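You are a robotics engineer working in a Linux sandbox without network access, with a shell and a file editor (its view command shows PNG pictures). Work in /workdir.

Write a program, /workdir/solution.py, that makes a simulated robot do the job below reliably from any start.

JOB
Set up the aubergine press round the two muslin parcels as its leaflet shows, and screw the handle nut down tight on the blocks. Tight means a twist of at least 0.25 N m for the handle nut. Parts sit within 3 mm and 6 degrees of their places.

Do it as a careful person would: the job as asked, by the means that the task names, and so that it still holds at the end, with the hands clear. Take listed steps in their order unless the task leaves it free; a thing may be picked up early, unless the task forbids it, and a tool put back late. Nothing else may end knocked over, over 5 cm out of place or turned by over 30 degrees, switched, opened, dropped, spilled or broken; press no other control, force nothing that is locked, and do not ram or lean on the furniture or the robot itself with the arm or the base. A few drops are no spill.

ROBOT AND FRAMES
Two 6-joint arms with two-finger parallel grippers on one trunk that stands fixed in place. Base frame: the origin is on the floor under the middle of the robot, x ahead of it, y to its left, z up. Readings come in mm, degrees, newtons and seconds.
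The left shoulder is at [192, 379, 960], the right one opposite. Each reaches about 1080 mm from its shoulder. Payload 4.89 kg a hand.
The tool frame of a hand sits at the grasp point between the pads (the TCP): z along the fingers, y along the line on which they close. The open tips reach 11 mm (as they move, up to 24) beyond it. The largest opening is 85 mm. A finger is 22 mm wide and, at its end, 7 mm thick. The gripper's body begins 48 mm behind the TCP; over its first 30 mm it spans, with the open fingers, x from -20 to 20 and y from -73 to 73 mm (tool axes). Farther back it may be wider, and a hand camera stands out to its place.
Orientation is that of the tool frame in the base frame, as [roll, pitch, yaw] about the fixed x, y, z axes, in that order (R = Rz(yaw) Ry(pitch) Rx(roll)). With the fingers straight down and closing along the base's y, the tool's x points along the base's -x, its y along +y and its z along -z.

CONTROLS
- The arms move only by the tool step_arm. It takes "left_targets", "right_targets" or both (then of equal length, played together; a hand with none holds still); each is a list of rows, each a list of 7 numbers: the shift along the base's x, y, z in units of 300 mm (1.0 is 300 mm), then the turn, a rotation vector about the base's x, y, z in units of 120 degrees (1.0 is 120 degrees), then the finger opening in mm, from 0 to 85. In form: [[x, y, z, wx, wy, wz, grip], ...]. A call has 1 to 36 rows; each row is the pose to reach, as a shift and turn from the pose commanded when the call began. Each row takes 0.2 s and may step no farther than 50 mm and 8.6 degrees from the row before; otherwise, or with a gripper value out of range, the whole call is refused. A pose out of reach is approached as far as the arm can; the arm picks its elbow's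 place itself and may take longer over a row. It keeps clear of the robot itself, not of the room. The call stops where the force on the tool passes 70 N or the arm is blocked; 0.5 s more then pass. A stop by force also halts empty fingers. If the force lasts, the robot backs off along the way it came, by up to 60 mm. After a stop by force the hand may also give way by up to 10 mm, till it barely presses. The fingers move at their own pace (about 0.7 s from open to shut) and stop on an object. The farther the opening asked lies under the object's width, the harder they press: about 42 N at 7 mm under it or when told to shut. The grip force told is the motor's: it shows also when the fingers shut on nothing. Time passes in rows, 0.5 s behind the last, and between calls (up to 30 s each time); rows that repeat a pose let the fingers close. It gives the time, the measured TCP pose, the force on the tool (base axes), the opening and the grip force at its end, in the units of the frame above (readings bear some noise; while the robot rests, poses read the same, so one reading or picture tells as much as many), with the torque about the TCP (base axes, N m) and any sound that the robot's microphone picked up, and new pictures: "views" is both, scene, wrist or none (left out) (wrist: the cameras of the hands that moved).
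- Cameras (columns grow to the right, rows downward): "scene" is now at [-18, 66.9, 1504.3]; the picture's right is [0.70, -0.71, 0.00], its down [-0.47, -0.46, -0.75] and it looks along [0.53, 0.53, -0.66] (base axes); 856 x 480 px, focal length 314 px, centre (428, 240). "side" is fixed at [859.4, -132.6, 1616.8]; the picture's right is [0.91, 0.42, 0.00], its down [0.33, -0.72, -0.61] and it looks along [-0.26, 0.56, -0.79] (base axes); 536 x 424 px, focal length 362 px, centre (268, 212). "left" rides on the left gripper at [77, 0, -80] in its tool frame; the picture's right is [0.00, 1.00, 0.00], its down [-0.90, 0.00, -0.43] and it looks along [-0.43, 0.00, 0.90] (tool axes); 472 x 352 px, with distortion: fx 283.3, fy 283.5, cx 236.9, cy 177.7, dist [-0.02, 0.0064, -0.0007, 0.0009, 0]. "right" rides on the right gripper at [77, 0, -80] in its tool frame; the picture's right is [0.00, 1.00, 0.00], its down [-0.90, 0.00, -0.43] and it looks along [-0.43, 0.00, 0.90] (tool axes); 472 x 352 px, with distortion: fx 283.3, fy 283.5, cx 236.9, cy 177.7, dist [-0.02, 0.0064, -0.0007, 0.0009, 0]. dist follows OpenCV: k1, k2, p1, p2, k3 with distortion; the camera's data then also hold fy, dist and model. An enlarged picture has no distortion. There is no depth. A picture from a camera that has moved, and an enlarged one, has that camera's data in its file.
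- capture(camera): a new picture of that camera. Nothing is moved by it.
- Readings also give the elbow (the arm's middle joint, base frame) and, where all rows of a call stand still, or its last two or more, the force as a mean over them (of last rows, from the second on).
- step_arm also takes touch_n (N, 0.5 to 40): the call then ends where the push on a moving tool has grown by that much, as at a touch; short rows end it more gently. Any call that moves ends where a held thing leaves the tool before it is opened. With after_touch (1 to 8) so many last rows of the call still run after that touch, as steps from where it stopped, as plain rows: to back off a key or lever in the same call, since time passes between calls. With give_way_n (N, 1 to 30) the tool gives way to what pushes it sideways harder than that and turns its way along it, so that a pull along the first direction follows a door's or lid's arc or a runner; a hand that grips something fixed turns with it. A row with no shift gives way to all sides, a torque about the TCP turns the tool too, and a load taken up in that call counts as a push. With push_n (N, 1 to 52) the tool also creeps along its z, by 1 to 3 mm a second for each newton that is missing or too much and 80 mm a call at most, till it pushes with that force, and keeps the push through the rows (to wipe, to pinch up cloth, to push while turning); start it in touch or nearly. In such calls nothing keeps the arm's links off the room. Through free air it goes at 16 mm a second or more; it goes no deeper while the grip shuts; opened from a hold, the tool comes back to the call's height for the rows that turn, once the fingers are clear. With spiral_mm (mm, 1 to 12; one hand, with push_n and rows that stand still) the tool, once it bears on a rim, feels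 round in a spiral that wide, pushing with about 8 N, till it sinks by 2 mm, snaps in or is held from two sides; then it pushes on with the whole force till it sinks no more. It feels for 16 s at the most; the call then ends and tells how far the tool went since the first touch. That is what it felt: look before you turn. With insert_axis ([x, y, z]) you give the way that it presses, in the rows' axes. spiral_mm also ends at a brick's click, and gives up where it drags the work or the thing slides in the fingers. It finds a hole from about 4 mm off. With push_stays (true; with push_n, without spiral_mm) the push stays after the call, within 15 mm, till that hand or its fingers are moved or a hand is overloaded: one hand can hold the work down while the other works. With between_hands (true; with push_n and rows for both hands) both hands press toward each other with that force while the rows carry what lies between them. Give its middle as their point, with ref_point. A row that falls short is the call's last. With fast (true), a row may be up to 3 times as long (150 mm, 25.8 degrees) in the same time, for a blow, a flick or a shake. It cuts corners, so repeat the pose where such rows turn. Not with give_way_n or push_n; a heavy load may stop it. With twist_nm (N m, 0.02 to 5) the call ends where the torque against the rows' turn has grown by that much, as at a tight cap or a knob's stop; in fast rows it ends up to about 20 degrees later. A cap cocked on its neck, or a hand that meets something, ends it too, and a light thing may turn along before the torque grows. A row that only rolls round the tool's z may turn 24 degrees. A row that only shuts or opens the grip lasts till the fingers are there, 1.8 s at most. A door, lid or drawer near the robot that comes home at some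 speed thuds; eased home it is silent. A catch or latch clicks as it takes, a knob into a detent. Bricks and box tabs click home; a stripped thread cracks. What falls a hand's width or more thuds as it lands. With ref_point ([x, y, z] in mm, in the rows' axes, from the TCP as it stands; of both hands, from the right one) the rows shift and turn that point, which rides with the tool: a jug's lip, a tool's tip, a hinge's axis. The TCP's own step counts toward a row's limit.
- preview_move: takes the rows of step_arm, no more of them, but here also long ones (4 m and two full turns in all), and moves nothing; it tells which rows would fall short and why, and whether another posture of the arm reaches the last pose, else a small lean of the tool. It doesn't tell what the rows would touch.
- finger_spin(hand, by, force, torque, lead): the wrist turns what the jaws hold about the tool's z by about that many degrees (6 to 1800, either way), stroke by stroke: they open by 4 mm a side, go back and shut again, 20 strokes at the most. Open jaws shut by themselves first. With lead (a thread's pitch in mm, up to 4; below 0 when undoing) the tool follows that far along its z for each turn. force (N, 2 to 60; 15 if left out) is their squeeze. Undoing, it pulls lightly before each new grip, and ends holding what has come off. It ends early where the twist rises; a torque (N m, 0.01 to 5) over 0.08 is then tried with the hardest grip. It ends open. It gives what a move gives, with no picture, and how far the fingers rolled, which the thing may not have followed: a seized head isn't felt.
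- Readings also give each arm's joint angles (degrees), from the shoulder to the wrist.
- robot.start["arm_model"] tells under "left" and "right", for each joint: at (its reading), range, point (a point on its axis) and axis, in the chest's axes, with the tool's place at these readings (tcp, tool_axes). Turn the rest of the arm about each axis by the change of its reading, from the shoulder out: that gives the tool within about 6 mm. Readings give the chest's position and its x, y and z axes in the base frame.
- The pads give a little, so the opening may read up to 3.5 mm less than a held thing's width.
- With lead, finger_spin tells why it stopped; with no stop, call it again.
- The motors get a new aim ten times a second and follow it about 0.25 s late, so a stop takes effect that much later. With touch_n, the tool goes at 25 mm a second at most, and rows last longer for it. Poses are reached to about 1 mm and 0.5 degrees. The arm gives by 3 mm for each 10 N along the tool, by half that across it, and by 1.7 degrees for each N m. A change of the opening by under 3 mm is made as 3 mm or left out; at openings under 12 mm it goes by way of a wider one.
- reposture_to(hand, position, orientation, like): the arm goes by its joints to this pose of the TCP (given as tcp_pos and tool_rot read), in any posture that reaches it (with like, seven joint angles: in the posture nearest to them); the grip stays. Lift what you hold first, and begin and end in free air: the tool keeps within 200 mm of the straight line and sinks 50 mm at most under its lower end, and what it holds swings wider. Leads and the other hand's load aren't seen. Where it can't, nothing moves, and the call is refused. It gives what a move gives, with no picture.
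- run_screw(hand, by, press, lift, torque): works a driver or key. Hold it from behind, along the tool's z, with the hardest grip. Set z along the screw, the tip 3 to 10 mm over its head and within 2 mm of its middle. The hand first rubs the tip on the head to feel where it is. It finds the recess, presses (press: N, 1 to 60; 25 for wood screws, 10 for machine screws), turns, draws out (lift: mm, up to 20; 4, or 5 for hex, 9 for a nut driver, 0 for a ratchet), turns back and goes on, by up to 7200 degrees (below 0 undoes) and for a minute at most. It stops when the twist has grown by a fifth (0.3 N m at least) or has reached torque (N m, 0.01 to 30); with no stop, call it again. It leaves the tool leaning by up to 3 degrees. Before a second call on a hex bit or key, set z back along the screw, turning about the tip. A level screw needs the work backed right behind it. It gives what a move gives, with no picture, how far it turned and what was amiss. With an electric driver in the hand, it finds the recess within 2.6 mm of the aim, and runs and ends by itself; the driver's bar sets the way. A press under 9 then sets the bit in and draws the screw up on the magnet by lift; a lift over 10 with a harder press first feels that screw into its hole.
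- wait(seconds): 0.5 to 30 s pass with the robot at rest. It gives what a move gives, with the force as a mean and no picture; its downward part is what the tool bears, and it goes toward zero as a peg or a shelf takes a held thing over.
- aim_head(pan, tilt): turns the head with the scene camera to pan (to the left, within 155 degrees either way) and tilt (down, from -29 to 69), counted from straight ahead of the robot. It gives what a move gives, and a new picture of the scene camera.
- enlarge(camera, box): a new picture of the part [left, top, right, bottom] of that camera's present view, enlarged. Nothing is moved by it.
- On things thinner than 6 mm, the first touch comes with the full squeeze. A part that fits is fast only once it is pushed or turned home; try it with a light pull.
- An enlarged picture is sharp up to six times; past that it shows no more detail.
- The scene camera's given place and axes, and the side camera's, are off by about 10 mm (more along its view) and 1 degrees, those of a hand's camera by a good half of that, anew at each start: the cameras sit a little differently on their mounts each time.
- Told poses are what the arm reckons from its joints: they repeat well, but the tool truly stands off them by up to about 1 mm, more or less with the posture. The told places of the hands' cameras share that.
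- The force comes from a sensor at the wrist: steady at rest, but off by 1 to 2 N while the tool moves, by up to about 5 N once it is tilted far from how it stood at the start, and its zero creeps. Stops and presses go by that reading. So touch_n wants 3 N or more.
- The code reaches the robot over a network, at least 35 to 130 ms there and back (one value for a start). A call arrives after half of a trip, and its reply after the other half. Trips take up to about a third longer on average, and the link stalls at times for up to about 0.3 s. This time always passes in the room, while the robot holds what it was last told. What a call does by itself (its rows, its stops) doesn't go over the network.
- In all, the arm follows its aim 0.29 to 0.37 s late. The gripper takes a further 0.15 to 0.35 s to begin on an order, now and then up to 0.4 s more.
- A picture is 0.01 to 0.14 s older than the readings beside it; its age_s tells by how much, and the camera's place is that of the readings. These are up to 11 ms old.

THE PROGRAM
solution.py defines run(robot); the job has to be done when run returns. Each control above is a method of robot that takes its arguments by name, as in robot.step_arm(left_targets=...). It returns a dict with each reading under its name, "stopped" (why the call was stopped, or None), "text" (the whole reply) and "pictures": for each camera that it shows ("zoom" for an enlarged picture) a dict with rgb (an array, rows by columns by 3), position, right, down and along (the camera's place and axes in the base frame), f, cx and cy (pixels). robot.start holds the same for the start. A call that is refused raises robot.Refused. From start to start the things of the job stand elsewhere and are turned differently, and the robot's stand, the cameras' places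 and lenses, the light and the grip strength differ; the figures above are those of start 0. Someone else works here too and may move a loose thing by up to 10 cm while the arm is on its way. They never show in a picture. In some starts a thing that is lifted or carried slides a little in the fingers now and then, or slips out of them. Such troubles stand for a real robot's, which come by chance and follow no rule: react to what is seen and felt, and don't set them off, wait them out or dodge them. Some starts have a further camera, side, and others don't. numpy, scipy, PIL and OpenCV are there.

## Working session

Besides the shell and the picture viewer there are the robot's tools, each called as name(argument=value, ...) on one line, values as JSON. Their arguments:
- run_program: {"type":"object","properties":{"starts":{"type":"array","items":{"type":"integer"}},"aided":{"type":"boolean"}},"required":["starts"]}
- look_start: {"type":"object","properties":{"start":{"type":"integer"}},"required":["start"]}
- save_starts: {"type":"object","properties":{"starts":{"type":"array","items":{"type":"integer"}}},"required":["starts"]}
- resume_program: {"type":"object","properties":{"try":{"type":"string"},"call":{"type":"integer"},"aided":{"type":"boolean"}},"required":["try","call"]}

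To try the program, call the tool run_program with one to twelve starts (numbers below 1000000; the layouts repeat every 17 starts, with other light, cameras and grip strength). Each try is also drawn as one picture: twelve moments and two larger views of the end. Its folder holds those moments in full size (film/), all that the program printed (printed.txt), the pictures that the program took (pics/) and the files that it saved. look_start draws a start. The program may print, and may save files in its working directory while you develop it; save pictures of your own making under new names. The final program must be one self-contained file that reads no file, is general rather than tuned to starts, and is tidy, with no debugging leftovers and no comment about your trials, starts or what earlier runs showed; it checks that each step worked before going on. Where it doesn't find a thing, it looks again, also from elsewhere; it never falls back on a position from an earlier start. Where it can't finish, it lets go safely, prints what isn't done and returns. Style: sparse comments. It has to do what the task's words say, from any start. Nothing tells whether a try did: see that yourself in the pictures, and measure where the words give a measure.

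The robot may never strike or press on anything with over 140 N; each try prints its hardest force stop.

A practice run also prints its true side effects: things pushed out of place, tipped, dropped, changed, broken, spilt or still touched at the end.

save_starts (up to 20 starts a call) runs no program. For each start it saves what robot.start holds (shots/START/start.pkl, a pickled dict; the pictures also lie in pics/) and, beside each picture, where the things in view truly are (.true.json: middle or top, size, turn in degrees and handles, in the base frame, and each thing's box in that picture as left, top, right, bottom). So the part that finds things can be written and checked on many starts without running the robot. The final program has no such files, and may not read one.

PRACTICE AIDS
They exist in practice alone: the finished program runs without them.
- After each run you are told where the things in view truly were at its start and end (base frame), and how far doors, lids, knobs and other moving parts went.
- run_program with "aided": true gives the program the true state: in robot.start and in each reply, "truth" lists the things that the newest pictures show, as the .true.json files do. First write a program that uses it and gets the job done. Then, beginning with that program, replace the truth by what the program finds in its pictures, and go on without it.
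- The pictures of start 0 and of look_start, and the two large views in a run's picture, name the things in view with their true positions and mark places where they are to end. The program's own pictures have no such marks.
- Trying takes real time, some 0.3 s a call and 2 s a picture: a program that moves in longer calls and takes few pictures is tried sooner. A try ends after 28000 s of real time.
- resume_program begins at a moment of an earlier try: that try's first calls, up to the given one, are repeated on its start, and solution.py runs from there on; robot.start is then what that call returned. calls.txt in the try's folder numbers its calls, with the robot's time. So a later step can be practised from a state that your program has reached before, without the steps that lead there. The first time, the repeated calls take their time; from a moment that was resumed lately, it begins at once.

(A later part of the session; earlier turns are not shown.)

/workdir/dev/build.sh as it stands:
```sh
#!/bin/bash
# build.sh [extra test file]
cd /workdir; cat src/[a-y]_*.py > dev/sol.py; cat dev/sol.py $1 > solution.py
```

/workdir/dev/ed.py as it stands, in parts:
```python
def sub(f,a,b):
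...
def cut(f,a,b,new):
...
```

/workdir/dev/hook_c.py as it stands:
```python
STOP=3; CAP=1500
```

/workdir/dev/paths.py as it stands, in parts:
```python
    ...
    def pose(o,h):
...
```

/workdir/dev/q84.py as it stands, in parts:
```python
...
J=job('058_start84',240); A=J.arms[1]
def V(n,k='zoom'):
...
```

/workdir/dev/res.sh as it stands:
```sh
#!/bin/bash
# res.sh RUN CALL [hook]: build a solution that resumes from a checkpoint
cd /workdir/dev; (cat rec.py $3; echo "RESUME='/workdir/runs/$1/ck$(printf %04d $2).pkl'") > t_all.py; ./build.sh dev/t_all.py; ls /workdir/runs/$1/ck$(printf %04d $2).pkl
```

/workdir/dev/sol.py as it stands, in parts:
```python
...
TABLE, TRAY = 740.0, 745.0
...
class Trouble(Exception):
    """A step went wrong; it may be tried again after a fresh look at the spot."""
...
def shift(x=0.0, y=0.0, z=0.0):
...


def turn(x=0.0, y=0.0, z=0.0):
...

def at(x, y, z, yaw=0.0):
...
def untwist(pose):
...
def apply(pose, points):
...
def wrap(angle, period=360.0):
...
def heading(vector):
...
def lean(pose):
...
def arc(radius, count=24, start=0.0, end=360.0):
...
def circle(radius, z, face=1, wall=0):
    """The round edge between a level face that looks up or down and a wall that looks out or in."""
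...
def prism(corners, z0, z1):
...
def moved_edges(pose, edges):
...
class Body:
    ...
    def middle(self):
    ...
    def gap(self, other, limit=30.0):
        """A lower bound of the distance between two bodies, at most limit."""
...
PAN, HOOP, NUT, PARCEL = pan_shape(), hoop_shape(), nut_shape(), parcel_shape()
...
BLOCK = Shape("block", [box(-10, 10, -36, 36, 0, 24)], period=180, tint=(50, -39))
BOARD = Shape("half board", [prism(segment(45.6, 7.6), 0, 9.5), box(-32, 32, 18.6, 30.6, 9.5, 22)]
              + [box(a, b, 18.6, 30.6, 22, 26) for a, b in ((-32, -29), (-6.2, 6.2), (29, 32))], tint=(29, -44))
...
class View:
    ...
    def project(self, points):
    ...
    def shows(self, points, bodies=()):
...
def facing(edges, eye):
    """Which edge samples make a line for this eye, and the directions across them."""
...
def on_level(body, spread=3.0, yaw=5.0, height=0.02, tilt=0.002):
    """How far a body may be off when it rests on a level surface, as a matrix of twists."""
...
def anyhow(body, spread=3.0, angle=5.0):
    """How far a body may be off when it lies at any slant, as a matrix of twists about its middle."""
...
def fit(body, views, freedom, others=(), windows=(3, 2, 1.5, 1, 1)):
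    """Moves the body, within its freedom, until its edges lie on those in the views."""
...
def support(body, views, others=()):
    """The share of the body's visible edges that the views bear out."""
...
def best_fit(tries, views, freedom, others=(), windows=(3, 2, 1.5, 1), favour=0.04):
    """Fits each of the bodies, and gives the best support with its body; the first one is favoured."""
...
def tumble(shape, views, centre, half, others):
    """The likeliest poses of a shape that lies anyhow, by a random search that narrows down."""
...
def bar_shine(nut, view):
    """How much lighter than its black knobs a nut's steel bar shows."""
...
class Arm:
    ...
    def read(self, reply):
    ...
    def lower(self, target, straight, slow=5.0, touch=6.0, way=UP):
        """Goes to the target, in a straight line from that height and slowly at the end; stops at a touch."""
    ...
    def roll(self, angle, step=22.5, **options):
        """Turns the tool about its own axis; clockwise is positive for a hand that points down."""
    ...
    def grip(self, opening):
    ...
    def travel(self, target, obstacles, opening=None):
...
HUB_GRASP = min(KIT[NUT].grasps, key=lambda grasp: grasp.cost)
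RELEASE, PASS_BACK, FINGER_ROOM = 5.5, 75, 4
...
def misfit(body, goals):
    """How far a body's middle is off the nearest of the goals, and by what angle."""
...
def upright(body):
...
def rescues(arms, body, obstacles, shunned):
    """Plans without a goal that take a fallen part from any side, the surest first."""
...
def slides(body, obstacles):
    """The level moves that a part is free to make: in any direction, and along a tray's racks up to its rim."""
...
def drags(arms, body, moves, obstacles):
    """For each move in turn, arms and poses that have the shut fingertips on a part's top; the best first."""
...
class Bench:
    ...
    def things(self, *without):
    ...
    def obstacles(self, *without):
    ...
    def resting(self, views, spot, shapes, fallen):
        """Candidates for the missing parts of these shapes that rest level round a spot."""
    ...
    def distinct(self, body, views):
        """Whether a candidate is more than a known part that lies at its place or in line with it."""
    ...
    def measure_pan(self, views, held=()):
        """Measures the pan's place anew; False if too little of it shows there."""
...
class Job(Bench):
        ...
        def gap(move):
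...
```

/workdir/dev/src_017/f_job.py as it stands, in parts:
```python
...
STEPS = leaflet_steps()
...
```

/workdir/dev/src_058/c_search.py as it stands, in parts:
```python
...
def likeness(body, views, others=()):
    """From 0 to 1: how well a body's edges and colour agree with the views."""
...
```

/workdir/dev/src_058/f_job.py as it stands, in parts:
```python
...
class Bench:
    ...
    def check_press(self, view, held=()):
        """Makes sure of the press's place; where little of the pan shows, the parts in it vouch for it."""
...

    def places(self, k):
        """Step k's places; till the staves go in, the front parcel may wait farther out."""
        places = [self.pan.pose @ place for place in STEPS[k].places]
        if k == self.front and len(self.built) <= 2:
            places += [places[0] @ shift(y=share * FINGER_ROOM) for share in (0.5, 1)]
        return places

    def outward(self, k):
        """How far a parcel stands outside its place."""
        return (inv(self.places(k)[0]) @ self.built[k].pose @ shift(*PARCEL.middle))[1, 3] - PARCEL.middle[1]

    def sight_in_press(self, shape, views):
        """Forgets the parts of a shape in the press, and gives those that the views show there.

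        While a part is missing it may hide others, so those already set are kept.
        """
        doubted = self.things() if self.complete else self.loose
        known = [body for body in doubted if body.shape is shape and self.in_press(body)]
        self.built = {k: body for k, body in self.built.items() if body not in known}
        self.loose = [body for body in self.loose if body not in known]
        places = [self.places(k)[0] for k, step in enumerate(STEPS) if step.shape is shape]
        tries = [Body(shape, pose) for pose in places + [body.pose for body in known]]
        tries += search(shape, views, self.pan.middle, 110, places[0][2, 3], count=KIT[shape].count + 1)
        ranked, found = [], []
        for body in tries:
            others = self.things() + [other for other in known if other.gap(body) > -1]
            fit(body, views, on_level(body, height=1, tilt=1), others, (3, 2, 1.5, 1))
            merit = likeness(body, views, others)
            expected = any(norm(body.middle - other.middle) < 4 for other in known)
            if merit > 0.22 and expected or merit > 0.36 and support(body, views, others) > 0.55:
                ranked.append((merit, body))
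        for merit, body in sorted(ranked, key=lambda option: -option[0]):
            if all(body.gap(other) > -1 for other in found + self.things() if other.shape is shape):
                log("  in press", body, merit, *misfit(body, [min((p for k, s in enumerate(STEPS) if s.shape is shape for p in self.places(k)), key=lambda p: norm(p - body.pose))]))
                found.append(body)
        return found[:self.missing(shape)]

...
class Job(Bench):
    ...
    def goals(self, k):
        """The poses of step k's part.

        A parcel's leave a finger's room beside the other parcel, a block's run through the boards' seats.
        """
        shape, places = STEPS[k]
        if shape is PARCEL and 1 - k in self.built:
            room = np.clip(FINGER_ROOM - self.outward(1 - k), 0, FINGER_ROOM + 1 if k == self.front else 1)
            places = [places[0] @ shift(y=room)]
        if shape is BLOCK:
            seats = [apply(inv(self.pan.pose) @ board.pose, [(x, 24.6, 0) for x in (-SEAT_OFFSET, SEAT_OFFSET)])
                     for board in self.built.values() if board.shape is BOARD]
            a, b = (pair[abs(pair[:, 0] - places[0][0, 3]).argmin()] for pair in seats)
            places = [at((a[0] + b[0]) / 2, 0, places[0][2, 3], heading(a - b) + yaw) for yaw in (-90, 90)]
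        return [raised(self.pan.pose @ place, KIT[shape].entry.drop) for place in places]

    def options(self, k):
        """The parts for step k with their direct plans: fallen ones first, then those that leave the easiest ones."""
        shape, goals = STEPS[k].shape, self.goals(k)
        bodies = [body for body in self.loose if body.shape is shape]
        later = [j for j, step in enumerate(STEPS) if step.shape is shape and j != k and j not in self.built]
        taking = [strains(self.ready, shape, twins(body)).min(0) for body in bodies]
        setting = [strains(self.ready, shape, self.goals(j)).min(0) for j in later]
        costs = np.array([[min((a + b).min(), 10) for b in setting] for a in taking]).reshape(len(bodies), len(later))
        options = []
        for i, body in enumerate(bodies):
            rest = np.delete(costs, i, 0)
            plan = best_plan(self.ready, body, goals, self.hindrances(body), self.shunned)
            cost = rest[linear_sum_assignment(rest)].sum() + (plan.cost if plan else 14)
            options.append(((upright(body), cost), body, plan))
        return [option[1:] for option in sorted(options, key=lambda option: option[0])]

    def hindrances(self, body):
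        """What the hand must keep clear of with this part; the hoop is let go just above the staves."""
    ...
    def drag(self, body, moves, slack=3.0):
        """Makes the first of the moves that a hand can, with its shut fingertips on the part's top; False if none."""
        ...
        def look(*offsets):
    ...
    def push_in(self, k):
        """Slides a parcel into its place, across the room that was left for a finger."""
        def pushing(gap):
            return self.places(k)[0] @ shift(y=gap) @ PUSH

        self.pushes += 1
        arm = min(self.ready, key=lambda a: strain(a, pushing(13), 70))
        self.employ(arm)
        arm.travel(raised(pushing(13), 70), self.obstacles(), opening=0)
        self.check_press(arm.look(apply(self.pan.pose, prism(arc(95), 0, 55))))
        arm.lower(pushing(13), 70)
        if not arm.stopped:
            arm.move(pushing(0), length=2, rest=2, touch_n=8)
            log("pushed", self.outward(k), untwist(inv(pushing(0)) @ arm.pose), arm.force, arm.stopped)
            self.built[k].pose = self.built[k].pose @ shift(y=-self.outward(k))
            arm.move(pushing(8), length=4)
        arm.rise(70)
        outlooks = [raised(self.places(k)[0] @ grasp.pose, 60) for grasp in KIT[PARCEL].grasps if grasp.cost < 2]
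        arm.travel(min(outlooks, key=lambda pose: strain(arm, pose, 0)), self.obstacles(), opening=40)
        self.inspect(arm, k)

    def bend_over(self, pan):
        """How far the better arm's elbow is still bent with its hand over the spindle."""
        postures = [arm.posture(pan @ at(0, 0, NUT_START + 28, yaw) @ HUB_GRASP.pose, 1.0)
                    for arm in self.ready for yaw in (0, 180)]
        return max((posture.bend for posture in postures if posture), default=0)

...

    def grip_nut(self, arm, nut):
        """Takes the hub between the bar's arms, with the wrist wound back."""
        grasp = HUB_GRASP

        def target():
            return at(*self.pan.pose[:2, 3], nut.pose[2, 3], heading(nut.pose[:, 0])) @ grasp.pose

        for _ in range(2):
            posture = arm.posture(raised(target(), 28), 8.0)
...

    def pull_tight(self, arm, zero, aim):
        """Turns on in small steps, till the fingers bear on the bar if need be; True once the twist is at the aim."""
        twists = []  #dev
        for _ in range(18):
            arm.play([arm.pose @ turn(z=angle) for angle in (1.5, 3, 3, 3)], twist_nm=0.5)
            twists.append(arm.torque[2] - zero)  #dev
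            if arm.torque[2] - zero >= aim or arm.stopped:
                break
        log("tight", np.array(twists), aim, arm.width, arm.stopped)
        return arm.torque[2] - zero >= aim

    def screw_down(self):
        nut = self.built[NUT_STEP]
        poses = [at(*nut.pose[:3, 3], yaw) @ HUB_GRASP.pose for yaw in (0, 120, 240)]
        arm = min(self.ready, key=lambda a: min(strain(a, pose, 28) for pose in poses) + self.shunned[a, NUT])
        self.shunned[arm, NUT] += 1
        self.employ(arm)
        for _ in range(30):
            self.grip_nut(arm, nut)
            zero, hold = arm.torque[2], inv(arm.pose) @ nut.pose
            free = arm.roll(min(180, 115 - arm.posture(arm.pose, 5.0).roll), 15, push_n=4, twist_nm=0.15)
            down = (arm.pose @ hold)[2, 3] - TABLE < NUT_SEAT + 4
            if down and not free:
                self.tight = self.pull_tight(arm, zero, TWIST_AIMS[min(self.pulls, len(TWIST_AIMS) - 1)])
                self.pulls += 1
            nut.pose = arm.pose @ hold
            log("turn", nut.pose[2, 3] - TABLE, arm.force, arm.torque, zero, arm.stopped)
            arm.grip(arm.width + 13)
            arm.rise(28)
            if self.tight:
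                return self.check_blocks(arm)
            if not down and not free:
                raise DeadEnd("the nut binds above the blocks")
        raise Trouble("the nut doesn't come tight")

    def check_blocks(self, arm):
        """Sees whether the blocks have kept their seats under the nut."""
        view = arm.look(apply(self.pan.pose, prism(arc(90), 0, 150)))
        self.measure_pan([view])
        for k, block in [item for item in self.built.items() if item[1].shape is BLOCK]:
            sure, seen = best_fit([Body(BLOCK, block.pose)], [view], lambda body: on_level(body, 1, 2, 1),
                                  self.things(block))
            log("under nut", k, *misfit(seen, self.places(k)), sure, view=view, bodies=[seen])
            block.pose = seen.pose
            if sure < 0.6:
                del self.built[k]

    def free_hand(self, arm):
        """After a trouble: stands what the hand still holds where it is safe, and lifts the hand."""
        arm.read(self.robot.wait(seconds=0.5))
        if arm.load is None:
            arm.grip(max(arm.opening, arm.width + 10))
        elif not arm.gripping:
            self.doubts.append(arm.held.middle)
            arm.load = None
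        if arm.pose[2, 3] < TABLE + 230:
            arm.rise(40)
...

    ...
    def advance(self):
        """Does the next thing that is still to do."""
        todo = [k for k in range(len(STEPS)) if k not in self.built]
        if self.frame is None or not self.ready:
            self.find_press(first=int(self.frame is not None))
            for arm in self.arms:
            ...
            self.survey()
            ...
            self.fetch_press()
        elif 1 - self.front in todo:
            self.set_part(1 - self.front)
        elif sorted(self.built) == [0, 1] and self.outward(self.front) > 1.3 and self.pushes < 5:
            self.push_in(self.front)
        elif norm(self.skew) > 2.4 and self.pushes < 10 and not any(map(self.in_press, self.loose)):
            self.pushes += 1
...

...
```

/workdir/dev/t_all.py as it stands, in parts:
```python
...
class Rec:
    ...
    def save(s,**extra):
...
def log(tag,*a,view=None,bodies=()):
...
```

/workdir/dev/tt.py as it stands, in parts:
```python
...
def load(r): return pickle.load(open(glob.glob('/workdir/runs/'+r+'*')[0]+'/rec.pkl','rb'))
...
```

```bash
cd /workdir/dev; sed -n '1,136p' ../src/c_search.py; grep -n "def draw" dv.py tt.py; cat > q84b.py <<'E'
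exec(open('q84.py').read().split("print(sorted")[0])
import dv
views=[V(n) for n in (330,332,334)]; J.measure_pan([V(n) for n in (293,295,297)])
T=[Body(BOARD,at(755,-175,752,y)@turn(x=x)@shift(*-BOARD.middle)) for y in (11,191) for x in (150,160,170,180,190,200,210)]
for b in T:
    fit(b,views,anyhow(b),J.things(),(3,2,1.5,1)); print(b.middle.round(1),round(lean(b.pose)),round(heading(b.pose[:,0])),np.round(b.heights),round(b.gap(J.pan),1),[round(support(b,[v],J.things()),2) for v in views],round(likeness(b,views,J.things()),2))
b=max(T,key=lambda b:support(b,views,J.things())); pickle.dump((b.pose,J.pan.pose),open('b84.pkl','wb'))
def draw(v,bodies):
    im=v.rgb.astype(np.uint8).copy()
    for b in bodies:
        e=moved_edges(b.pose,b.shape.edges); e=e[facing(e,v.pose[:3,3])[0]]; e=e[v.shows(e[:,:3],[*bodies,*J.things()])]
        for u in v.project(e[:,:3])[0]: cv2.circle(im,(int(u[0]*16),int(u[1]*16)),9,(0,255,0),-1,cv2.LINE_AA,4)
    return im
Image.fromarray(np.hstack([draw(v,[b]) for v in views])).save('/workdir/m0.png')
E
python3 q84b.py
```

```text
# ---------------------------------------------------------------- finding things

def ground(centre, half, step, z):
    axis = np.arange(-half, half + step / 2, step)
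    x, y = np.meshgrid(axis + centre[0], axis + centre[1])
    return np.dstack([x, y, np.full_like(x, z)])


def overlay(image, points, weights, step):
    """For each cell of a grid, the weighted sum of the image at the points round it."""
    cells = np.round(points[:, :2] / step).astype(int)
    half = abs(cells).max()
    kernel = np.zeros((2 * half + 1, 2 * half + 1), np.float32)
    np.add.at(kernel, (cells[:, 1] + half, cells[:, 0] + half), weights)
    return cv2.filter2D(image.astype(np.float32), -1, kernel, borderType=cv2.BORDER_CONSTANT)


def edge_field(views, grid, step):
    """The direction of the pictures' edges on a level grid, as complex numbers of twice their angle."""
    total, count = 0, 0
    for view in views:
        tone = sample(view.tone, view.project(grid)[0])
        square = ((cv2.Sobel(tone, -1, 0, 1) - 1j * cv2.Sobel(tone, -1, 1, 0)) ** 2).sum(-1) / (8 * step) ** 2
        framed = view.frames(grid)
        total, count = total + framed * square / (abs(square) + 2), count + framed
    return gaussian_filter(total / np.maximum(count, 1), 0.7)


def from_above(shape, rest):
    """The edges and the top face that a shape shows from straight above."""
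    eye = 3000 * UP
    edges = moved_edges(rest, shape.edges)
    edges = edges[facing(edges, eye)[0] & ~shape.hides(apply(inv(rest), edges[:, :3]), apply(inv(rest), eye))]
    heights = np.arange(0.5, min(Body(shape, rest).heights[1], 110), 2.0)
    cells = np.stack([ground((0, 0), 90, 3, z).reshape(-1, 3) for z in heights], 1)
    inside = Body(shape, rest).distance(cells.reshape(-1, 3)).reshape(cells.shape[:2]) < -0.2
    tops = np.c_[cells[:, 0, :2], (inside * heights).max(1)]
    return edges, tops[inside.any(1)]


def search(shape, views, centre, half, floor=TRAY, rest=np.eye(4), count=4, step=1.5):
    """The likeliest poses of a shape that rests on a level floor, by its outline and colour."""
    edges, face = from_above(shape, rest)
    levels = np.round(edges[:, 2] / 6)
    fields = {k: edge_field(views, ground(centre, half, step, floor + edges[levels == k, 2].mean()), step)
              for k in np.unique(levels) if (levels == k).mean() > 0.08}
    grid = ground(centre, half, step, floor + np.median(face[:, 2]))
    colour = sum(v.matches(grid, shape.tint) for v in views) / np.maximum(sum(v.frames(grid) for v in views), 1)
    yaws = np.arange(0, shape.period, min(9.0, 240 / shape.radius))
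    scores = []
    for yaw in yaws:
        turned = moved_edges(turn(z=yaw), edges)
        along = (turned[:, 3] + 1j * turned[:, 4]) ** 2 / len(edges)
        lines = sum(overlay(part(field), turned[levels == k], part(along[levels == k]), step)
                    for k, field in fields.items() for part in (np.real, np.imag))
        scores.append(lines * overlay(colour, apply(turn(z=yaw), face), 1 / len(face), step))
    best, which = np.max(scores, 0), np.argmax(scores, 0)
    peaks = np.argwhere((best == maximum_filter(best, 9)) & (best > 0.06))
    peaks = sorted(map(tuple, peaks), key=lambda cell: -best[cell])[:count]
    return [Body(shape, at(*grid[cell][:2], floor, yaws[which[cell]]) @ rest) for cell in peaks]


def tumble(shape, views, centre, half, others):
    """The likeliest poses of a shape that lies anyhow, by a random search that narrows down."""
    random = np.random.default_rng()
    grid = np.stack([ground(centre, half + shape.radius / 2, 5, z) for z in np.arange(TABLE, TABLE + 175, 5)], 2)
    cells = grid.reshape(-1, 3)
    free = np.pad(np.ones(np.subtract(grid.shape[:3], (2, 2, 1)), bool), ((1, 1), (1, 1), (0, 1))).ravel()
    free &= np.min([body.distance(cells) for body in others], axis=0) > -3
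    shown = [view.shows(cells, others) for view in views]
    tinted = sum(seen * view.matches(grid.reshape(len(grid), -1, 3), shape.tint).ravel()
                 for view, seen in zip(views, shown))
    free &= sum(view.frames(cells) for view in views) > 1
    tinted = free * (tinted / np.maximum(sum(shown), 2)) ** 2 + 1e-9
    edges = shape.edges[::len(shape.edges) // 250 + 1]

    def cell(points):
        index = np.round((points - cells[0]) / 5).astype(int)
        return np.ravel_multi_index(np.moveaxis(index[..., [1, 0, 2]], -1, 0), grid.shape[:3], mode="clip")

    def placed(poses, points):
        return points @ poses[:, :3, :3].transpose(0, 2, 1) + poses[:, None, :3, 3]

    def colour(poses):
        inside = placed(poses, shape.core)
        above = inside[..., 2].min(1) > TABLE - 2
        return np.sqrt(tinted[cell(inside)]).mean(1) * free[cell(inside)].mean(1) ** 3 * above

    def outlines(poses, fields):
        points, ends, hits, total = placed(poses, edges[:, :3]), placed(poses, edges[:, :3] + edges[:, 3:6]), 0, 0
        for view, seen, field in zip(views, shown, fields):
            sight = placed(inv(poses), view.pose[None, :3, 3]) - edges[:, :3]
            a, b = (sight * edges[:, 6:9]).sum(-1) > 0, (sight * edges[:, 9:12]).sum(-1) > 0
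            visible = np.where(edges[:, 12] > 0, a != b, a | b) & seen[cell(points)]
            pixels = view.project(points)[0]
            along = np.exp(-2j * np.angle((view.project(ends)[0] - pixels) @ (1, 1j)))
            hits += (visible * (sample(field, pixels) @ (1, 1j) * along).real).sum(1)
            total += visible.sum(1)
        return hits / (total + 0.3 * total.mean() + 1)

    def about_middle(places, turns):
        poses = np.tile(np.eye(4), (len(places), 1, 1))
        poses[:, :3, :3], poses[:, :3, 3] = turns.as_matrix(), places + shape.middle - turns.apply(shape.middle)
        return poses

    def best(poses, merits, count):
        """The best poses, but not too many from any one place."""
        places, taken, chosen = placed(poses, shape.middle[None])[:, 0, :2] // 40, Counter(), []
        for k in np.argsort(-merits):
            taken[tuple(places[k])] += 1
            if taken[tuple(places[k])] <= count / 8:
                chosen.append(k)
            if len(chosen) == count:
                break
        return poses[chosen]

    places = cells[random.choice(len(cells), 150000, p=tinted / tinted.sum())]
    turns = Rotation.from_quat(random.normal(size=(len(places), 4)))
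    places = places - turns.apply(random.choice(shape.core, len(places)) - shape.middle)
    poses = about_middle(places - shape.middle, turns)
    poses = best(poses, np.concatenate([colour(part) for part in np.split(poses, 10)]), 12000)
    blurs = [0.7 * view.f / norm(view.pose[:3, 3] - np.r_[centre[:2], TABLE]) for view in views]
    rounds = (600, 1, 4), (400, 15, 4), (250, 20, 3), (150, 30, 2.5), (80, 40, 2), (40, 60, 1.4), (24, 80, 1)
    for count, brood, step in rounds:
        fields = [gaussian_filter(view.lines, step * blur) for view, blur in zip(views, blurs)]
        fields = [np.dstack([field.real, field.imag]).astype(np.float32) for field in fields]
        steps = (random.normal(size=(len(poses), brood, 6)) * step * (np.arange(brood) > 0)[:, None]).reshape(-1, 6)
        moves = about_middle(0.7 * steps[:, :3], Rotation.from_rotvec(0.025 * steps[:, 3:]))
        tries = np.repeat(poses, brood, 0) @ moves
        merits = np.concatenate([colour(part) * outlines(part, fields) for part in np.array_split(tries, 6)])
        merits = merits.reshape(-1, brood)
        poses = best(tries[np.arange(len(poses)) * brood + merits.argmax(1)], merits.max(1), count)
    return [Body(shape, pose) for pose in poses]

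dv.py:6:def draw(v,bodies,k=1,col=(0,255,0),gam=1):
[ 755.1 -174.1  752.1] 26 11 [737. 772.] -10.1 [np.float32(0.46), np.float32(0.34), np.float32(0.39)] 0.18
[ 753.6 -175.3  752.4] 20 10 [737. 771.] -8.5 [np.float32(0.36), np.float32(0.3), np.float32(0.43)] 0.17
[ 754.6 -175.5  751.4] 10 10 [737. 768.] -8.3 [np.float32(0.26), np.float32(0.35), np.float32(0.52)] 0.18
[ 754.8 -174.1  751.2] 1 11 [738. 765.] -9.3 [np.float32(0.29), np.float32(0.32), np.float32(0.38)] 0.16
[ 755.7 -173.4  750.5] 15 10 [736. 770.] -7.1 [np.float32(0.32), np.float32(0.32), np.float32(0.41)] 0.16
[ 754.9 -174.9  752.4] 23 11 [737. 774.] -4.3 [np.float32(0.31), np.float32(0.39), np.float32(0.36)] 0.16
[ 757.2 -172.7  749.3] 33 12 [734. 774.] -4.1 [np.float32(0.53), np.float32(0.46), np.float32(0.48)] 0.24
[ 755.5 -174.1  752.6] 29 -169 [737. 773.] -3.3 [np.float32(0.27), np.float32(0.39), np.float32(0.28)] 0.13
[ 755.4 -175.2  752.5] 18 -169 [737. 771.] -4.2 [np.float32(0.22), np.float32(0.32), np.float32(0.27)] 0.11
[ 755.4 -175.4  752.1] 10 -168 [737. 768.] -6.5 [np.float32(0.29), np.float32(0.3), np.float32(0.34)] 0.13
[ 755.4 -174.9  752.8] 2 -169 [739. 767.] -8.0 [np.float32(0.24), np.float32(0.38), np.float32(0.32)] 0.14
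[ 755.5 -174.9  752.7] 8 -169 [739. 768.] -8.4 [np.float32(0.29), np.float32(0.43), np.float32(0.27)] 0.15
[ 755.8 -174.4  752.2] 20 -169 [738. 771.] -10.0 [np.float32(0.27), np.float32(0.44), np.float32(0.38)] 0.17
[ 754.9 -174.3  750.9] 27 -168 [737. 771.] -11.8 [np.float32(0.33), np.float32(0.36), np.float32(0.45)] 0.18
```

View /workdir/m0.png

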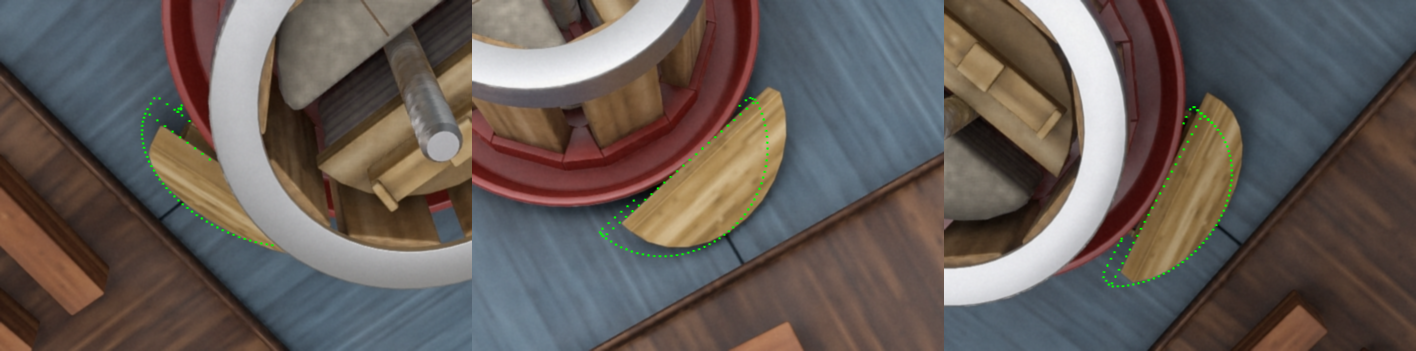

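```bash
cd /workdir/dev; cat > q84b.py <<'E'
exec(open('q84.py').read().split("print(sorted")[0])
import dv
views=[V(n) for n in (330,332,334)]; J.measure_pan([V(n) for n in (293,295,297)])
def show(b): print(b.middle.round(1),round(lean(b.pose)),round(b.pose[2,2],2),round(heading(b.pose[:,0])),np.round(b.heights),round(b.gap(J.pan),1),[round(float(support(b,[v],J.things())),2) for v in views],round(likeness(b,views,J.things()),2))
T=[Body(BOARD,at(x0,y0,756,y)@turn(x=x)@shift(*-BOARD.middle)) for x0 in (762,768) for y0 in (-176,-170) for y in (15,21) for x in (195,210,225)]
for b in T: fit(b,views,anyhow(b),J.things(),(4,3,3,2,1.5,1))
T.sort(key=lambda b:-support(b,views,J.things()))
for b in T[:4]: show(b)
b=T[0]; pickle.dump((b.pose,J.pan.pose),open('b84.pkl','wb'))
print('tumble')
for half in (80,80):
    U=tumble(BOARD,views,b.middle,half,J.obstacles())
    for u in U: fit(u,views,anyhow(u),J.things(),(3,2,1.5,1))
    U.sort(key=lambda b:-support(b,views,J.things()))
    for u in U[:3]: show(u)
def draw(v,bodies):
    im=v.rgb.astype(np.uint8).copy()
    for b in bodies:
        e=moved_edges(b.pose,b.shape.edges); e=e[facing(e,v.pose[:3,3])[0]]; e=e[v.shows(e[:,:3],[*bodies,*J.things()])]
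        for u in v.project(e[:,:3])[0]: cv2.circle(im,(int(u[0]*16),int(u[1]*16)),9,(0,255,0),-1,cv2.LINE_AA,4)
    return im
Image.fromarray(np.vstack([np.hstack([draw(v,[c]) for v in views]) for c in (b,U[0])])).save('/workdir/m0.png')
E
python3 q84b.py; sed -n '/^def pan_shape/,/^$/p;/^def board_shape/,/^$/p' ../src/a_shapes.py
```

```text
[ 764.9 -171.8  752.3] 45 -0.7 14 [740. 775.] -5.9 [0.82, 0.97, 0.96] 0.53
[ 765.3 -172.3  752.5] 44 -0.72 14 [740. 775.] -5.2 [0.79, 0.98, 0.95] 0.52
[ 765.  -170.6  754.4] 45 -0.71 16 [741. 779.] -7.0 [0.87, 0.6, 0.77] 0.41
[ 767.2 -170.9  753.4] 44 -0.72 18 [739. 779.] -6.2 [0.84, 0.62, 0.67] 0.39
tumble
[ 766.8 -101.6  842. ] 76 -0.24 43 [796. 883.] 2.9 [0.45, 0.32, 0.63] 0.33
[755.1 -96.9 863. ] 76 0.24 -108 [814. 893.] -0.7 [0.43, 0.43, 0.77] 0.27
[ 770.4 -169.   770.4] 87 -0.05 -169 [727. 796.] -4.7 [0.46, 0.52, 0.56] 0.23
[755.6 -95.7 864.7] 76 0.24 -106 [817. 894.] -0.9 [0.45, 0.44, 0.75] 0.29
[754.5 -99.  860.8] 76 0.24 -109 [812. 891.] -2.0 [0.45, 0.49, 0.73] 0.28
[765.9 -95.4 838.8] 76 -0.24 -70 [807. 889.] -3.6 [0.41, 0.15, 0.6] 0.3
def pan_shape():
    spindle = prism(arc(5.9), PLATFORM, SPINDLE_TOP - 1)
    slot = np.vstack([outline(rectangle(47.6, 60.9, -16.7, 16.7), PLATFORM),
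                      line((64.3, -16.7, PLATFORM), (64.3, 16.7, PLATFORM)),
                      line((64.3, 16.7, PLATFORM), (57.3, 33.7, PLATFORM))])
    rod = convex(spindle)[1]
    edges = [moved_edges(turn(z=a), slot) for a in range(0, 360, 45)]
    edges += [circle(86.3, 26.8), rod[(rod[:, 12] > 0) & (rod[:, 2] > 40)]]
    edges += [line((-45, y, PLATFORM + 7), (45, y, PLATFORM + 7)) for y in (-2.9, 2.9)]
    return Shape("pan", [prism(arc(86.5), 0, PLATFORM), box(-45, 45, -3, 3, PLATFORM, PLATFORM + 7),
                         spindle, box(-11, 11, -103, -86, 16, PLATFORM)], edges, period=45, tint=(78, -14))
```

View /workdir/m0.png

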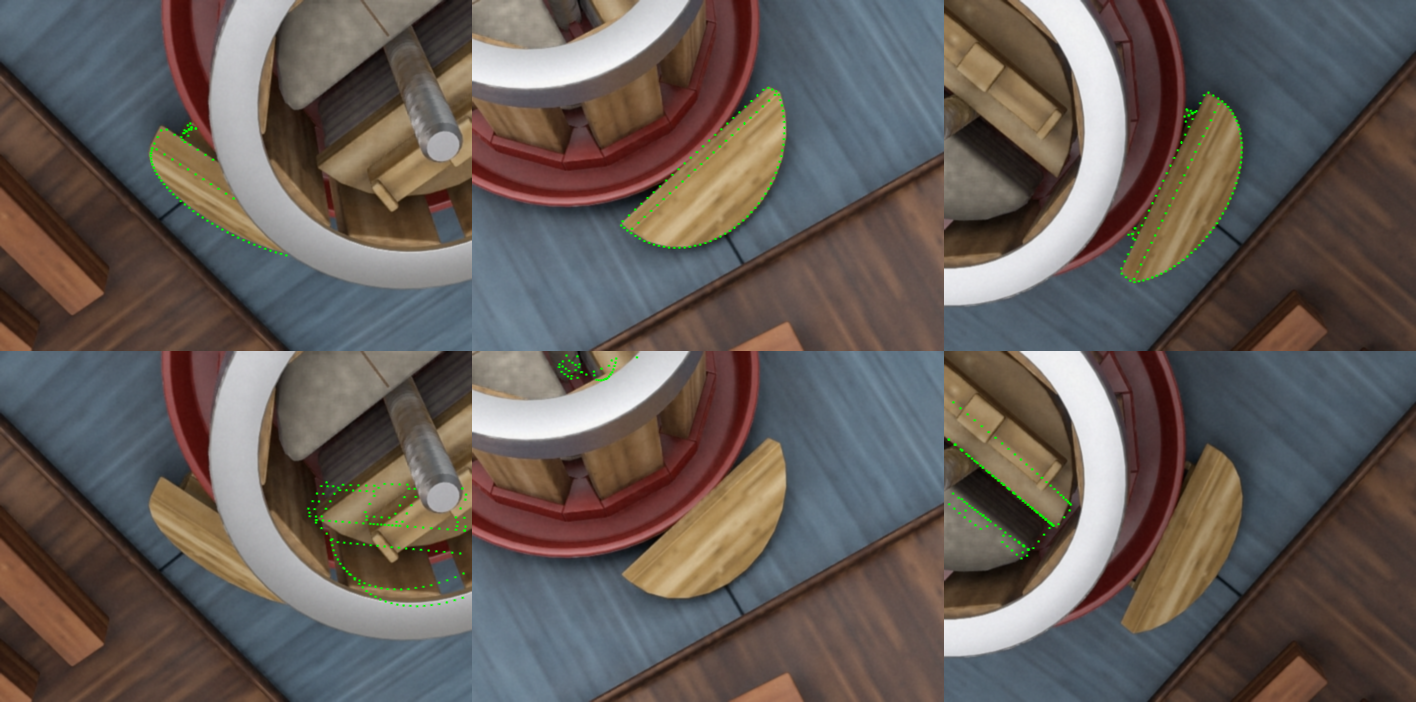

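```bash
cd /workdir/dev; sed -n '/^def settle/,/^$/p' ../src/c_search.py; sed -n '/^class Body/,/^def /p' ../src/a_shapes.py | head -60; cat > q84c.py <<'E'
exec(open('q84.py').read().split("print(sorted")[0])
J.measure_pan([V(n) for n in (293,295,297)])
def show(b,views,*a): print(*a,b.middle.round(1),round(lean(b.pose)),round(b.pose[2,2],2),round(heading(b.pose[:,0])),np.round(b.heights),round(b.gap(J.pan),1),[round(float(support(b,[v],J.things())),2) for v in views],round(likeness(b,views,J.things()),2))
for ns in ((280,282,284),(316,318,320),(336,338,340)):
    W=[V(n,'right') for n in ns]; print(ns)
    C=sorted(J.resting(W,np.array([760,-180,750.]),[BOARD],True),key=lambda c:-c[0])
    for m,c in C[:4]: show(c,W,round(m,2),J.distinct(c,W))
b=Body(BOARD,pickle.load(open('b84.pkl','rb'))[0]); J.loose.append(b); J.views=W
o=J.obstacles(b); t=time.time()
R=list(islice(rescues(J.ready,b,o,Counter()),5)); print('rescues',[(p.arm.name,p.grasp.width,lean(p.start@p.grasp.pose)) for p in R],time.time()-t)
S=list(slides(b,o)); print('slides',np.round(S).tolist())
print('frees',[m.round().tolist() for m in S if any(rescues(J.ready,Body(BOARD,shift(*m)@b.pose),o,Counter()))],time.time()-t)
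print('drags',[(a.name,round(lean(p)),m.round().tolist()) for a,p,m in islice(drags(J.ready,b,S,o),3)],time.time()-t)
E
timeout 500 python3 q84c.py
```

```text
def settle(body, views, others=()):
    """Puts a body down on the table or on a tray, whichever lies round it."""
    low = body.heights[0]
    grid = ground(body.middle, body.shape.radius + 8, 3, low + 1).reshape(-1, 3)
    table, tray = bare_table(grid[abs(body.distance(grid) - 5) < 2.5], views, [body, *others])
    body.pose = raised(body.pose, (TABLE if table.sum() > 0.8 * tray.sum() else TRAY) - low)

class Body:
    def __init__(self, shape, pose):
        self.shape, self.pose = shape, pose

    @property
    def middle(self):
        return apply(self.pose, self.shape.middle)

    @property
    def heights(self):
        z = apply(self.pose, self.shape.corners)[:, 2]
        return z.min(), z.max()

    def distance(self, points):
        return self.shape.distance(apply(inv(self.pose), points))

    def overlap(self, others):
        """The share of the body that lies inside the others."""
        core = apply(self.pose, self.shape.core)
        return np.any([other.distance(core) < 0 for other in others], axis=0).mean()

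    def gap(self, other, limit=30.0):
        """A lower bound of the distance between two bodies, at most limit."""
        gap = limit
        if norm(self.middle - other.middle) < self.shape.radius + other.shape.radius + limit:
            for a, b in ((self, other), (other, self)):
                points = apply(inv(a.pose) @ b.pose, b.shape.points)
                low, high = a.shape.corners.min(0) - limit, a.shape.corners.max(0) + limit
                points = points[((points > low) & (points < high)).all(1)]
                if len(points):
                    gap = min(gap, a.shape.distance(points).min())
        return gap


# Heights over the pan's foot, and the radii of the slots and of the blocks' seats.
SLOT_FLOOR, PLATFORM, SPINDLE_TOP = 11.5, 25.5, 146.0
SLOT_RADIUS, SEAT_OFFSET = 54.25, 17.6
SPOUT = box(-6, 6, -99, -92, 22, 23)


def pan_shape():
(280, 282, 284)
1.7 True [ 764.5 -172.8  751.8] 47 -0.68 14 [740. 775.] -5.0 [0.85, 0.79, 0.87] 0.54
1.17 True [ 767.  -181.3  753. ] 0 -1.0 14 [740. 766.] -0.4 [0.58, 0.45, 0.57] 0.32
0.92 True [ 767.6 -183.9  753.9] 56 -0.56 14 [740. 777.] -0.1 [0.43, 0.38, 0.45] 0.28
0.72 True [ 758.1 -179.   753. ] 0 1.0 -180 [740. 766.] -4.9 [0.36, 0.4, 0.35] 0.23
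(316, 318, 320)
1.09 True [ 765.3 -171.6  756.8] 47 -0.68 15 [745. 780.] -6.1 [0.7, 0.87, 0.85] 0.55
0.73 False [791.8 -71.9 758. ] 0 -1.0 82 [745. 771.] -11.8 [0.0, 0.2, 0.74] 0.03
0.73 False [772.6 -72.1 756.8] 47 -0.68 87 [745. 780.] -12.7 [0.07, 0.07, 0.07] 0.03
0.66 False [783.8 -64.8 758. ] 0 1.0 -95 [745. 771.] -12.6 [0.0, 0.0, 0.26] 0.0
(336, 338, 340)
0.95 True [ 765.4 -172.2  756.8] 47 -0.68 14 [745. 780.] -5.5 [0.46, 0.81, 0.83] 0.52
0.78 False [769.7 -73.9 756.8] 47 -0.68 90 [745. 780.] -12.7 [0.0, 0.0, 0.07] 0.0
0.75 False [791.4 -67.6 758. ] 0 -1.0 87 [745. 771.] -11.8 [0.15, 0.17, 0.7] 0.02
0.69 False [769.5 -77.  758.9] 56 -0.56 -90 [745. 782.] -12.5 [0.0, 0.0, 0.03] 0.01
rescues [] 24.12712287902832
slides [[90.0, 0.0], [45.0, 0.0], [17.0, 7.0], [-6.0, 0.0], [-46.0, -19.0], [-42.0, -17.0], [-18.0, -18.0], [-8.0, -18.0], [-0.0, -18.0], [8.0, -18.0], [20.0, -20.0], [48.0, -20.0], [42.0, -17.0], [-0.0, -18.0]]
frees [[-46.0, -19.0], [-42.0, -17.0], [-18.0, -18.0], [-8.0, -18.0]] 378.53551626205444
drags [('right', 5, [90.0, 0.0]), ('right', 5, [90.0, 0.0]), ('right', 5, [90.0, 0.0])] 393.11726212501526
```

```bash
cd /workdir/dev; cat > p61.py <<'E'
from ed import *
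# final look under the nut
cut(F,"    def grip_nut(self, arm, nut):","    def pull_tight(",'''    def over_hub(self, nut, height=0):
        return at(*self.pan.pose[:2, 3], nut.pose[2, 3] + height, heading(nut.pose[:, 0])) @ HUB_GRASP.pose

    def measure_nut(self, arm, nut):
        """Brings the hand over the hub, with the wrist wound back, and finds the nut's height and turn."""
        for _ in range(2):
            posture = arm.posture(self.over_hub(nut, 28), 8.0)
            if posture is None or abs(posture.roll + 75) > 92:
                nut.pose = nut.pose @ turn(z=180)
        above, now = self.over_hub(nut, 28), arm.posture(arm.pose, 5.0)
        if now and posture and norm((arm.pose - above)[:3, 3]) < 8 and lean(arm.pose) < 2:
            arm.roll(arm.posture(above, 8.0).roll - now.roll)
        else:
            arm.travel(above, self.obstacles(), HUB_GRASP.width + 13)
        view, others = arm.look(apply(self.pan.pose, prism(arc(90), 0, 150))), self.things(nut)
        self.check_press(view)
        tries = [Body(NUT, nut.pose @ turn(z=wrap(yaw, 180))) for yaw in range(0, 180, 10)]
        for body in tries:
            fit(body, [view], on_level(body, 1, 5, 1), others, (3, 1.5, 1))
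        seen = max(tries, key=lambda b: support(b, [view], others) + bar_shine(b, view) / 160 + 0.04 * (b is tries[0]))
        log("nut", untwist(inv(nut.pose) @ seen.pose), seen.pose[2, 3] - TABLE, support(seen, [view], others), view=view, bodies=[seen])
        if support(seen, [view], others) < 0.4:
            raise Trouble("the nut isn't seen on the spindle")
        nut.pose = seen.pose
        return view

    def grip_nut(self, arm, nut):
        """Takes the hub between the bar's arms."""
        self.measure_nut(arm, nut)
        arm.lower(self.over_hub(nut), 24, slow=0)
        if arm.pose[2, 3] > self.over_hub(nut, 3)[2, 3]:
            raise Trouble("the fingers don't get down to the nut's hub")
        arm.grip(HUB_GRASP.width - 9)
        if not arm.gripping or abs(arm.width - HUB_GRASP.width) > 3:
            raise Trouble("the fingers have no hold on the nut")

''')
sub(F,"return self.check_blocks(arm)","return self.check_blocks(self.measure_nut(arm, nut))")
cut(F,"    def check_blocks(self, arm):","    def free_hand(",'''    def check_blocks(self, view):
        """Sees whether the blocks have kept their seats under the nut."""
        for k, block in [item for item in self.built.items() if item[1].shape is BLOCK]:
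            sure, seen = best_fit([Body(BLOCK, block.pose)], [view], lambda body: on_level(body, 1, 2, 0.3),
                                  self.things(block))
            log("under nut", k, *misfit(seen, self.places(k)), sure, view=view, bodies=[seen])
            if sure < 0.55:
                del self.built[k]

''')
# a goal that a loose part occupies
sub(F,'''            options.append(((upright(body), cost), body, plan))
        return [option[1:] for option in sorted(options, key=lambda option: option[0])]
''','''            options.append(((upright(body), cost), body, plan))
        blocking = [option for option in options if option[1].gap(Body(shape, goals[0])) < -1]
        return [option[1:] for option in sorted(blocking or options, key=lambda option: option[0])]
''')
sub(F,'''        """The parts for step k with their direct plans: fallen ones first, then those that leave the easiest ones."""
''','''        """The parts for step k with their direct plans: fallen ones first, then those that leave the easiest ones.

        A part that takes up the place itself is the only choice.
        """
''')
# parcels that stand along
cut(F,"    def places(self, k):","    def sight_in_press(",'''    def places(self, k):
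        """Step k's places; till the staves go in, a parcel may wait a little along, the front one also farther out."""
        places = [self.pan.pose @ place for place in STEPS[k].places]
        if STEPS[k].shape is PARCEL and len(self.built) <= 2:
            rooms = (0, FINGER_ROOM / 2, FINGER_ROOM) if k == self.front else (0,)
            places = [places[0] @ shift(along, room) for along in (0, -2.5, 2.5) for room in rooms]
        return places

    def astray(self, k):
        """How far a parcel stands along its place, and outside it."""
        return (apply(inv(self.places(k)[0]), self.built[k].middle) - PARCEL.middle)[:2]

''')
s=open('/workdir/'+F).read()
s=s.replace("self.outward(1 - k)","self.astray(1 - k)[1]").replace("self.outward(self.front)","self.astray(self.front)[1]").replace("self.outward(k)","self.astray(k)[1]")
open('/workdir/'+F,'w').write(s)
sub(F,'''        elif 1 - self.front in todo:
''','''        elif along and self.pushes < 6 and not any(map(self.in_press, self.loose)):
            self.slide_along(along[0])
        elif 1 - self.front in todo:
''')
sub(F,'''        todo = [k for k in range(len(STEPS)) if k not in self.built]
        if self.frame''','''        todo = [k for k in range(len(STEPS)) if k not in self.built]
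        along = [k for k in self.built if max(self.built) < 2 and abs(self.astray(k)[0]) > 1.9]
        if self.frame''')
sub(F,"self.astray(self.front)[1] > 1.3 and self.pushes < 5:","self.astray(self.front)[1] > 1.3 and self.pushes < 9:")
sub(F,"norm(self.skew) > 2.4 and self.pushes < 10 and","norm(self.skew) > 2.4 and self.pushes < 14 and")
sub(F,'''    def bend_over(self, pan):''','''    def slide_along(self, k):
        """Slides a parcel lengthwise into its place."""
        self.pushes += 1
        self.drag(self.built[k], [-self.astray(k)[0] * self.places(k)[0][:2, 0]], 0.5)

    def bend_over(self, pan):''')
E
python3 p61.py; grep -n "outward" ../src/f_job.py; grep "=== ck" ../runs/060_start83/log.txt | tail -12; echo "STOP=3; CAP=900" > hook_c.py
```

```text
112:        outward = np.sign(apply(inv(self.frame), target)[0]) or 1
114:            eye, now = target + self.frame[:3, :3] @ (outward * x, y, 0), arm.posture(arm.pose, 5)
236:        """Searches the table, from near a spot outward, until no part is missing."""
680:        outward = (arm.held.middle - self.pan.middle)[:2]
682:        if HOOP_STEP in self.built and norm(outward) > 60 and min(map(self.built[HOOP_STEP].gap, way)) < 4:
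683:            arm.move(raised(arm.pose, 8), shift(*outward * 14 / norm(outward), 18) @ arm.pose, length=8)
741:        outward = self.pan.pose[:3, :2] @ apply(place, shape.middle)[:2]
742:        outward *= entry.outward / max(norm(outward), 1)
747:        hovers = [shift(*outward * share) @ raised(target(), entry.hover) for share in (1, 0.7, 0.4, 0.2)]
 252  877s === ck 1
 263  897s === ck 1
 281  983s === ck 1
 303 1064s === ck 1
 322 1094s === ck 2
 335 1122s === ck 2
 349 1155s === ck 2
 362 1182s === ck 1
 372 1203s === ck 1
 384 1225s === ck 2
 390 1237s === ck 2
 406 1276s === ck 3
```

```bash
cd /workdir/dev; ./res.sh 060_start83 322 hook_c.py
```

```text
/workdir/runs/060_start83/ck0322.pkl
```

resume_program(try="060_start83", call=322, aided=true)

```text
start 83: the program ran to its end; ended at 1570 s after 173 calls; force stops 0; side effects: none; picture: runs/061_start83/film.png
truly, at the start (base frame, mm): red press pan middle [859.0, -28.0, 813.0], turned -179.0 degrees; basket stave middle [841.0, 323.0, 795.0], turned -88.0 degrees; basket stave middle [885.0, 263.0, 795.0], turned -88.0 degrees; basket stave middle [944.0, 192.0, 795.0], turned -76.0 degrees; basket stave middle [877.0, 157.0, 795.0], turned 114.0 degrees; basket stave middle [879.0, 208.0, 795.0], turned -83.0 degrees; basket stave middle [987.0, 271.0, 790.0], turned -90.0 degrees; basket stave middle [915.0, 205.0, 795.0], turned -88.0 degrees; basket stave middle [766.0, 127.0, 795.0], turned -64.0 degrees; steel hoop middle [728.0, 254.0, 754.0], turned 106.0 degrees; muslin parcel middle [882.0, -242.0, 771.0], turned -89.0 degrees; half board middle [813.0, -242.0, 758.0], turned -89.0 degrees; pressing block middle [711.0, -209.0, 757.0], turned -89.0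 degrees; muslin parcel middle [883.0, -358.0, 771.0], turned -89.0 degrees; half board middle [814.0, -358.0, 758.0], turned -89.0 degrees; pressing block middle [712.0, -261.0, 757.0], turned -89.0 degrees
truly, at the end (base frame, mm): red press pan middle [828.0, -55.0, 813.0], turned -177.0 degrees; basket stave middle [841.0, 323.0, 795.0], turned -88.0 degrees; basket stave middle [775.0, -67.0, 802.0], turned 93.0 degrees; basket stave middle [944.0, 192.0, 795.0], turned -76.0 degrees; basket stave middle [877.0, 157.0, 795.0], turned 114.0 degrees; basket stave middle [879.0, 208.0, 795.0], turned -83.0 degrees; basket stave middle [987.0, 271.0, 790.0], turned -90.0 degrees; basket stave middle [915.0, 205.0, 795.0], turned -88.0 degrees; basket stave middle [766.0, 127.0, 795.0], turned -64.0 degrees; steel hoop middle [728.0, 254.0, 754.0], turned 106.0 degrees; muslin parcel middle [829.0, -39.0, 792.0], turned 1.0 degrees; half board middle [817.0, -241.0, 758.0], turned -90.0 degrees; pressing block middle [715.0, -208.0, 757.0], turned -90.0 degrees; muslin parcel middle [832.0, -90.0, 792.0], turned -175.0 degrees; half board middle [817.0, -357.0, 758.0], turned -90.0 degrees; pressing block middle [716.0, -260.0, 757.0], turned -90.0 degrees
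reached 3 ["the parcel can't be handed over", "the part didn't come down on the table"]
```

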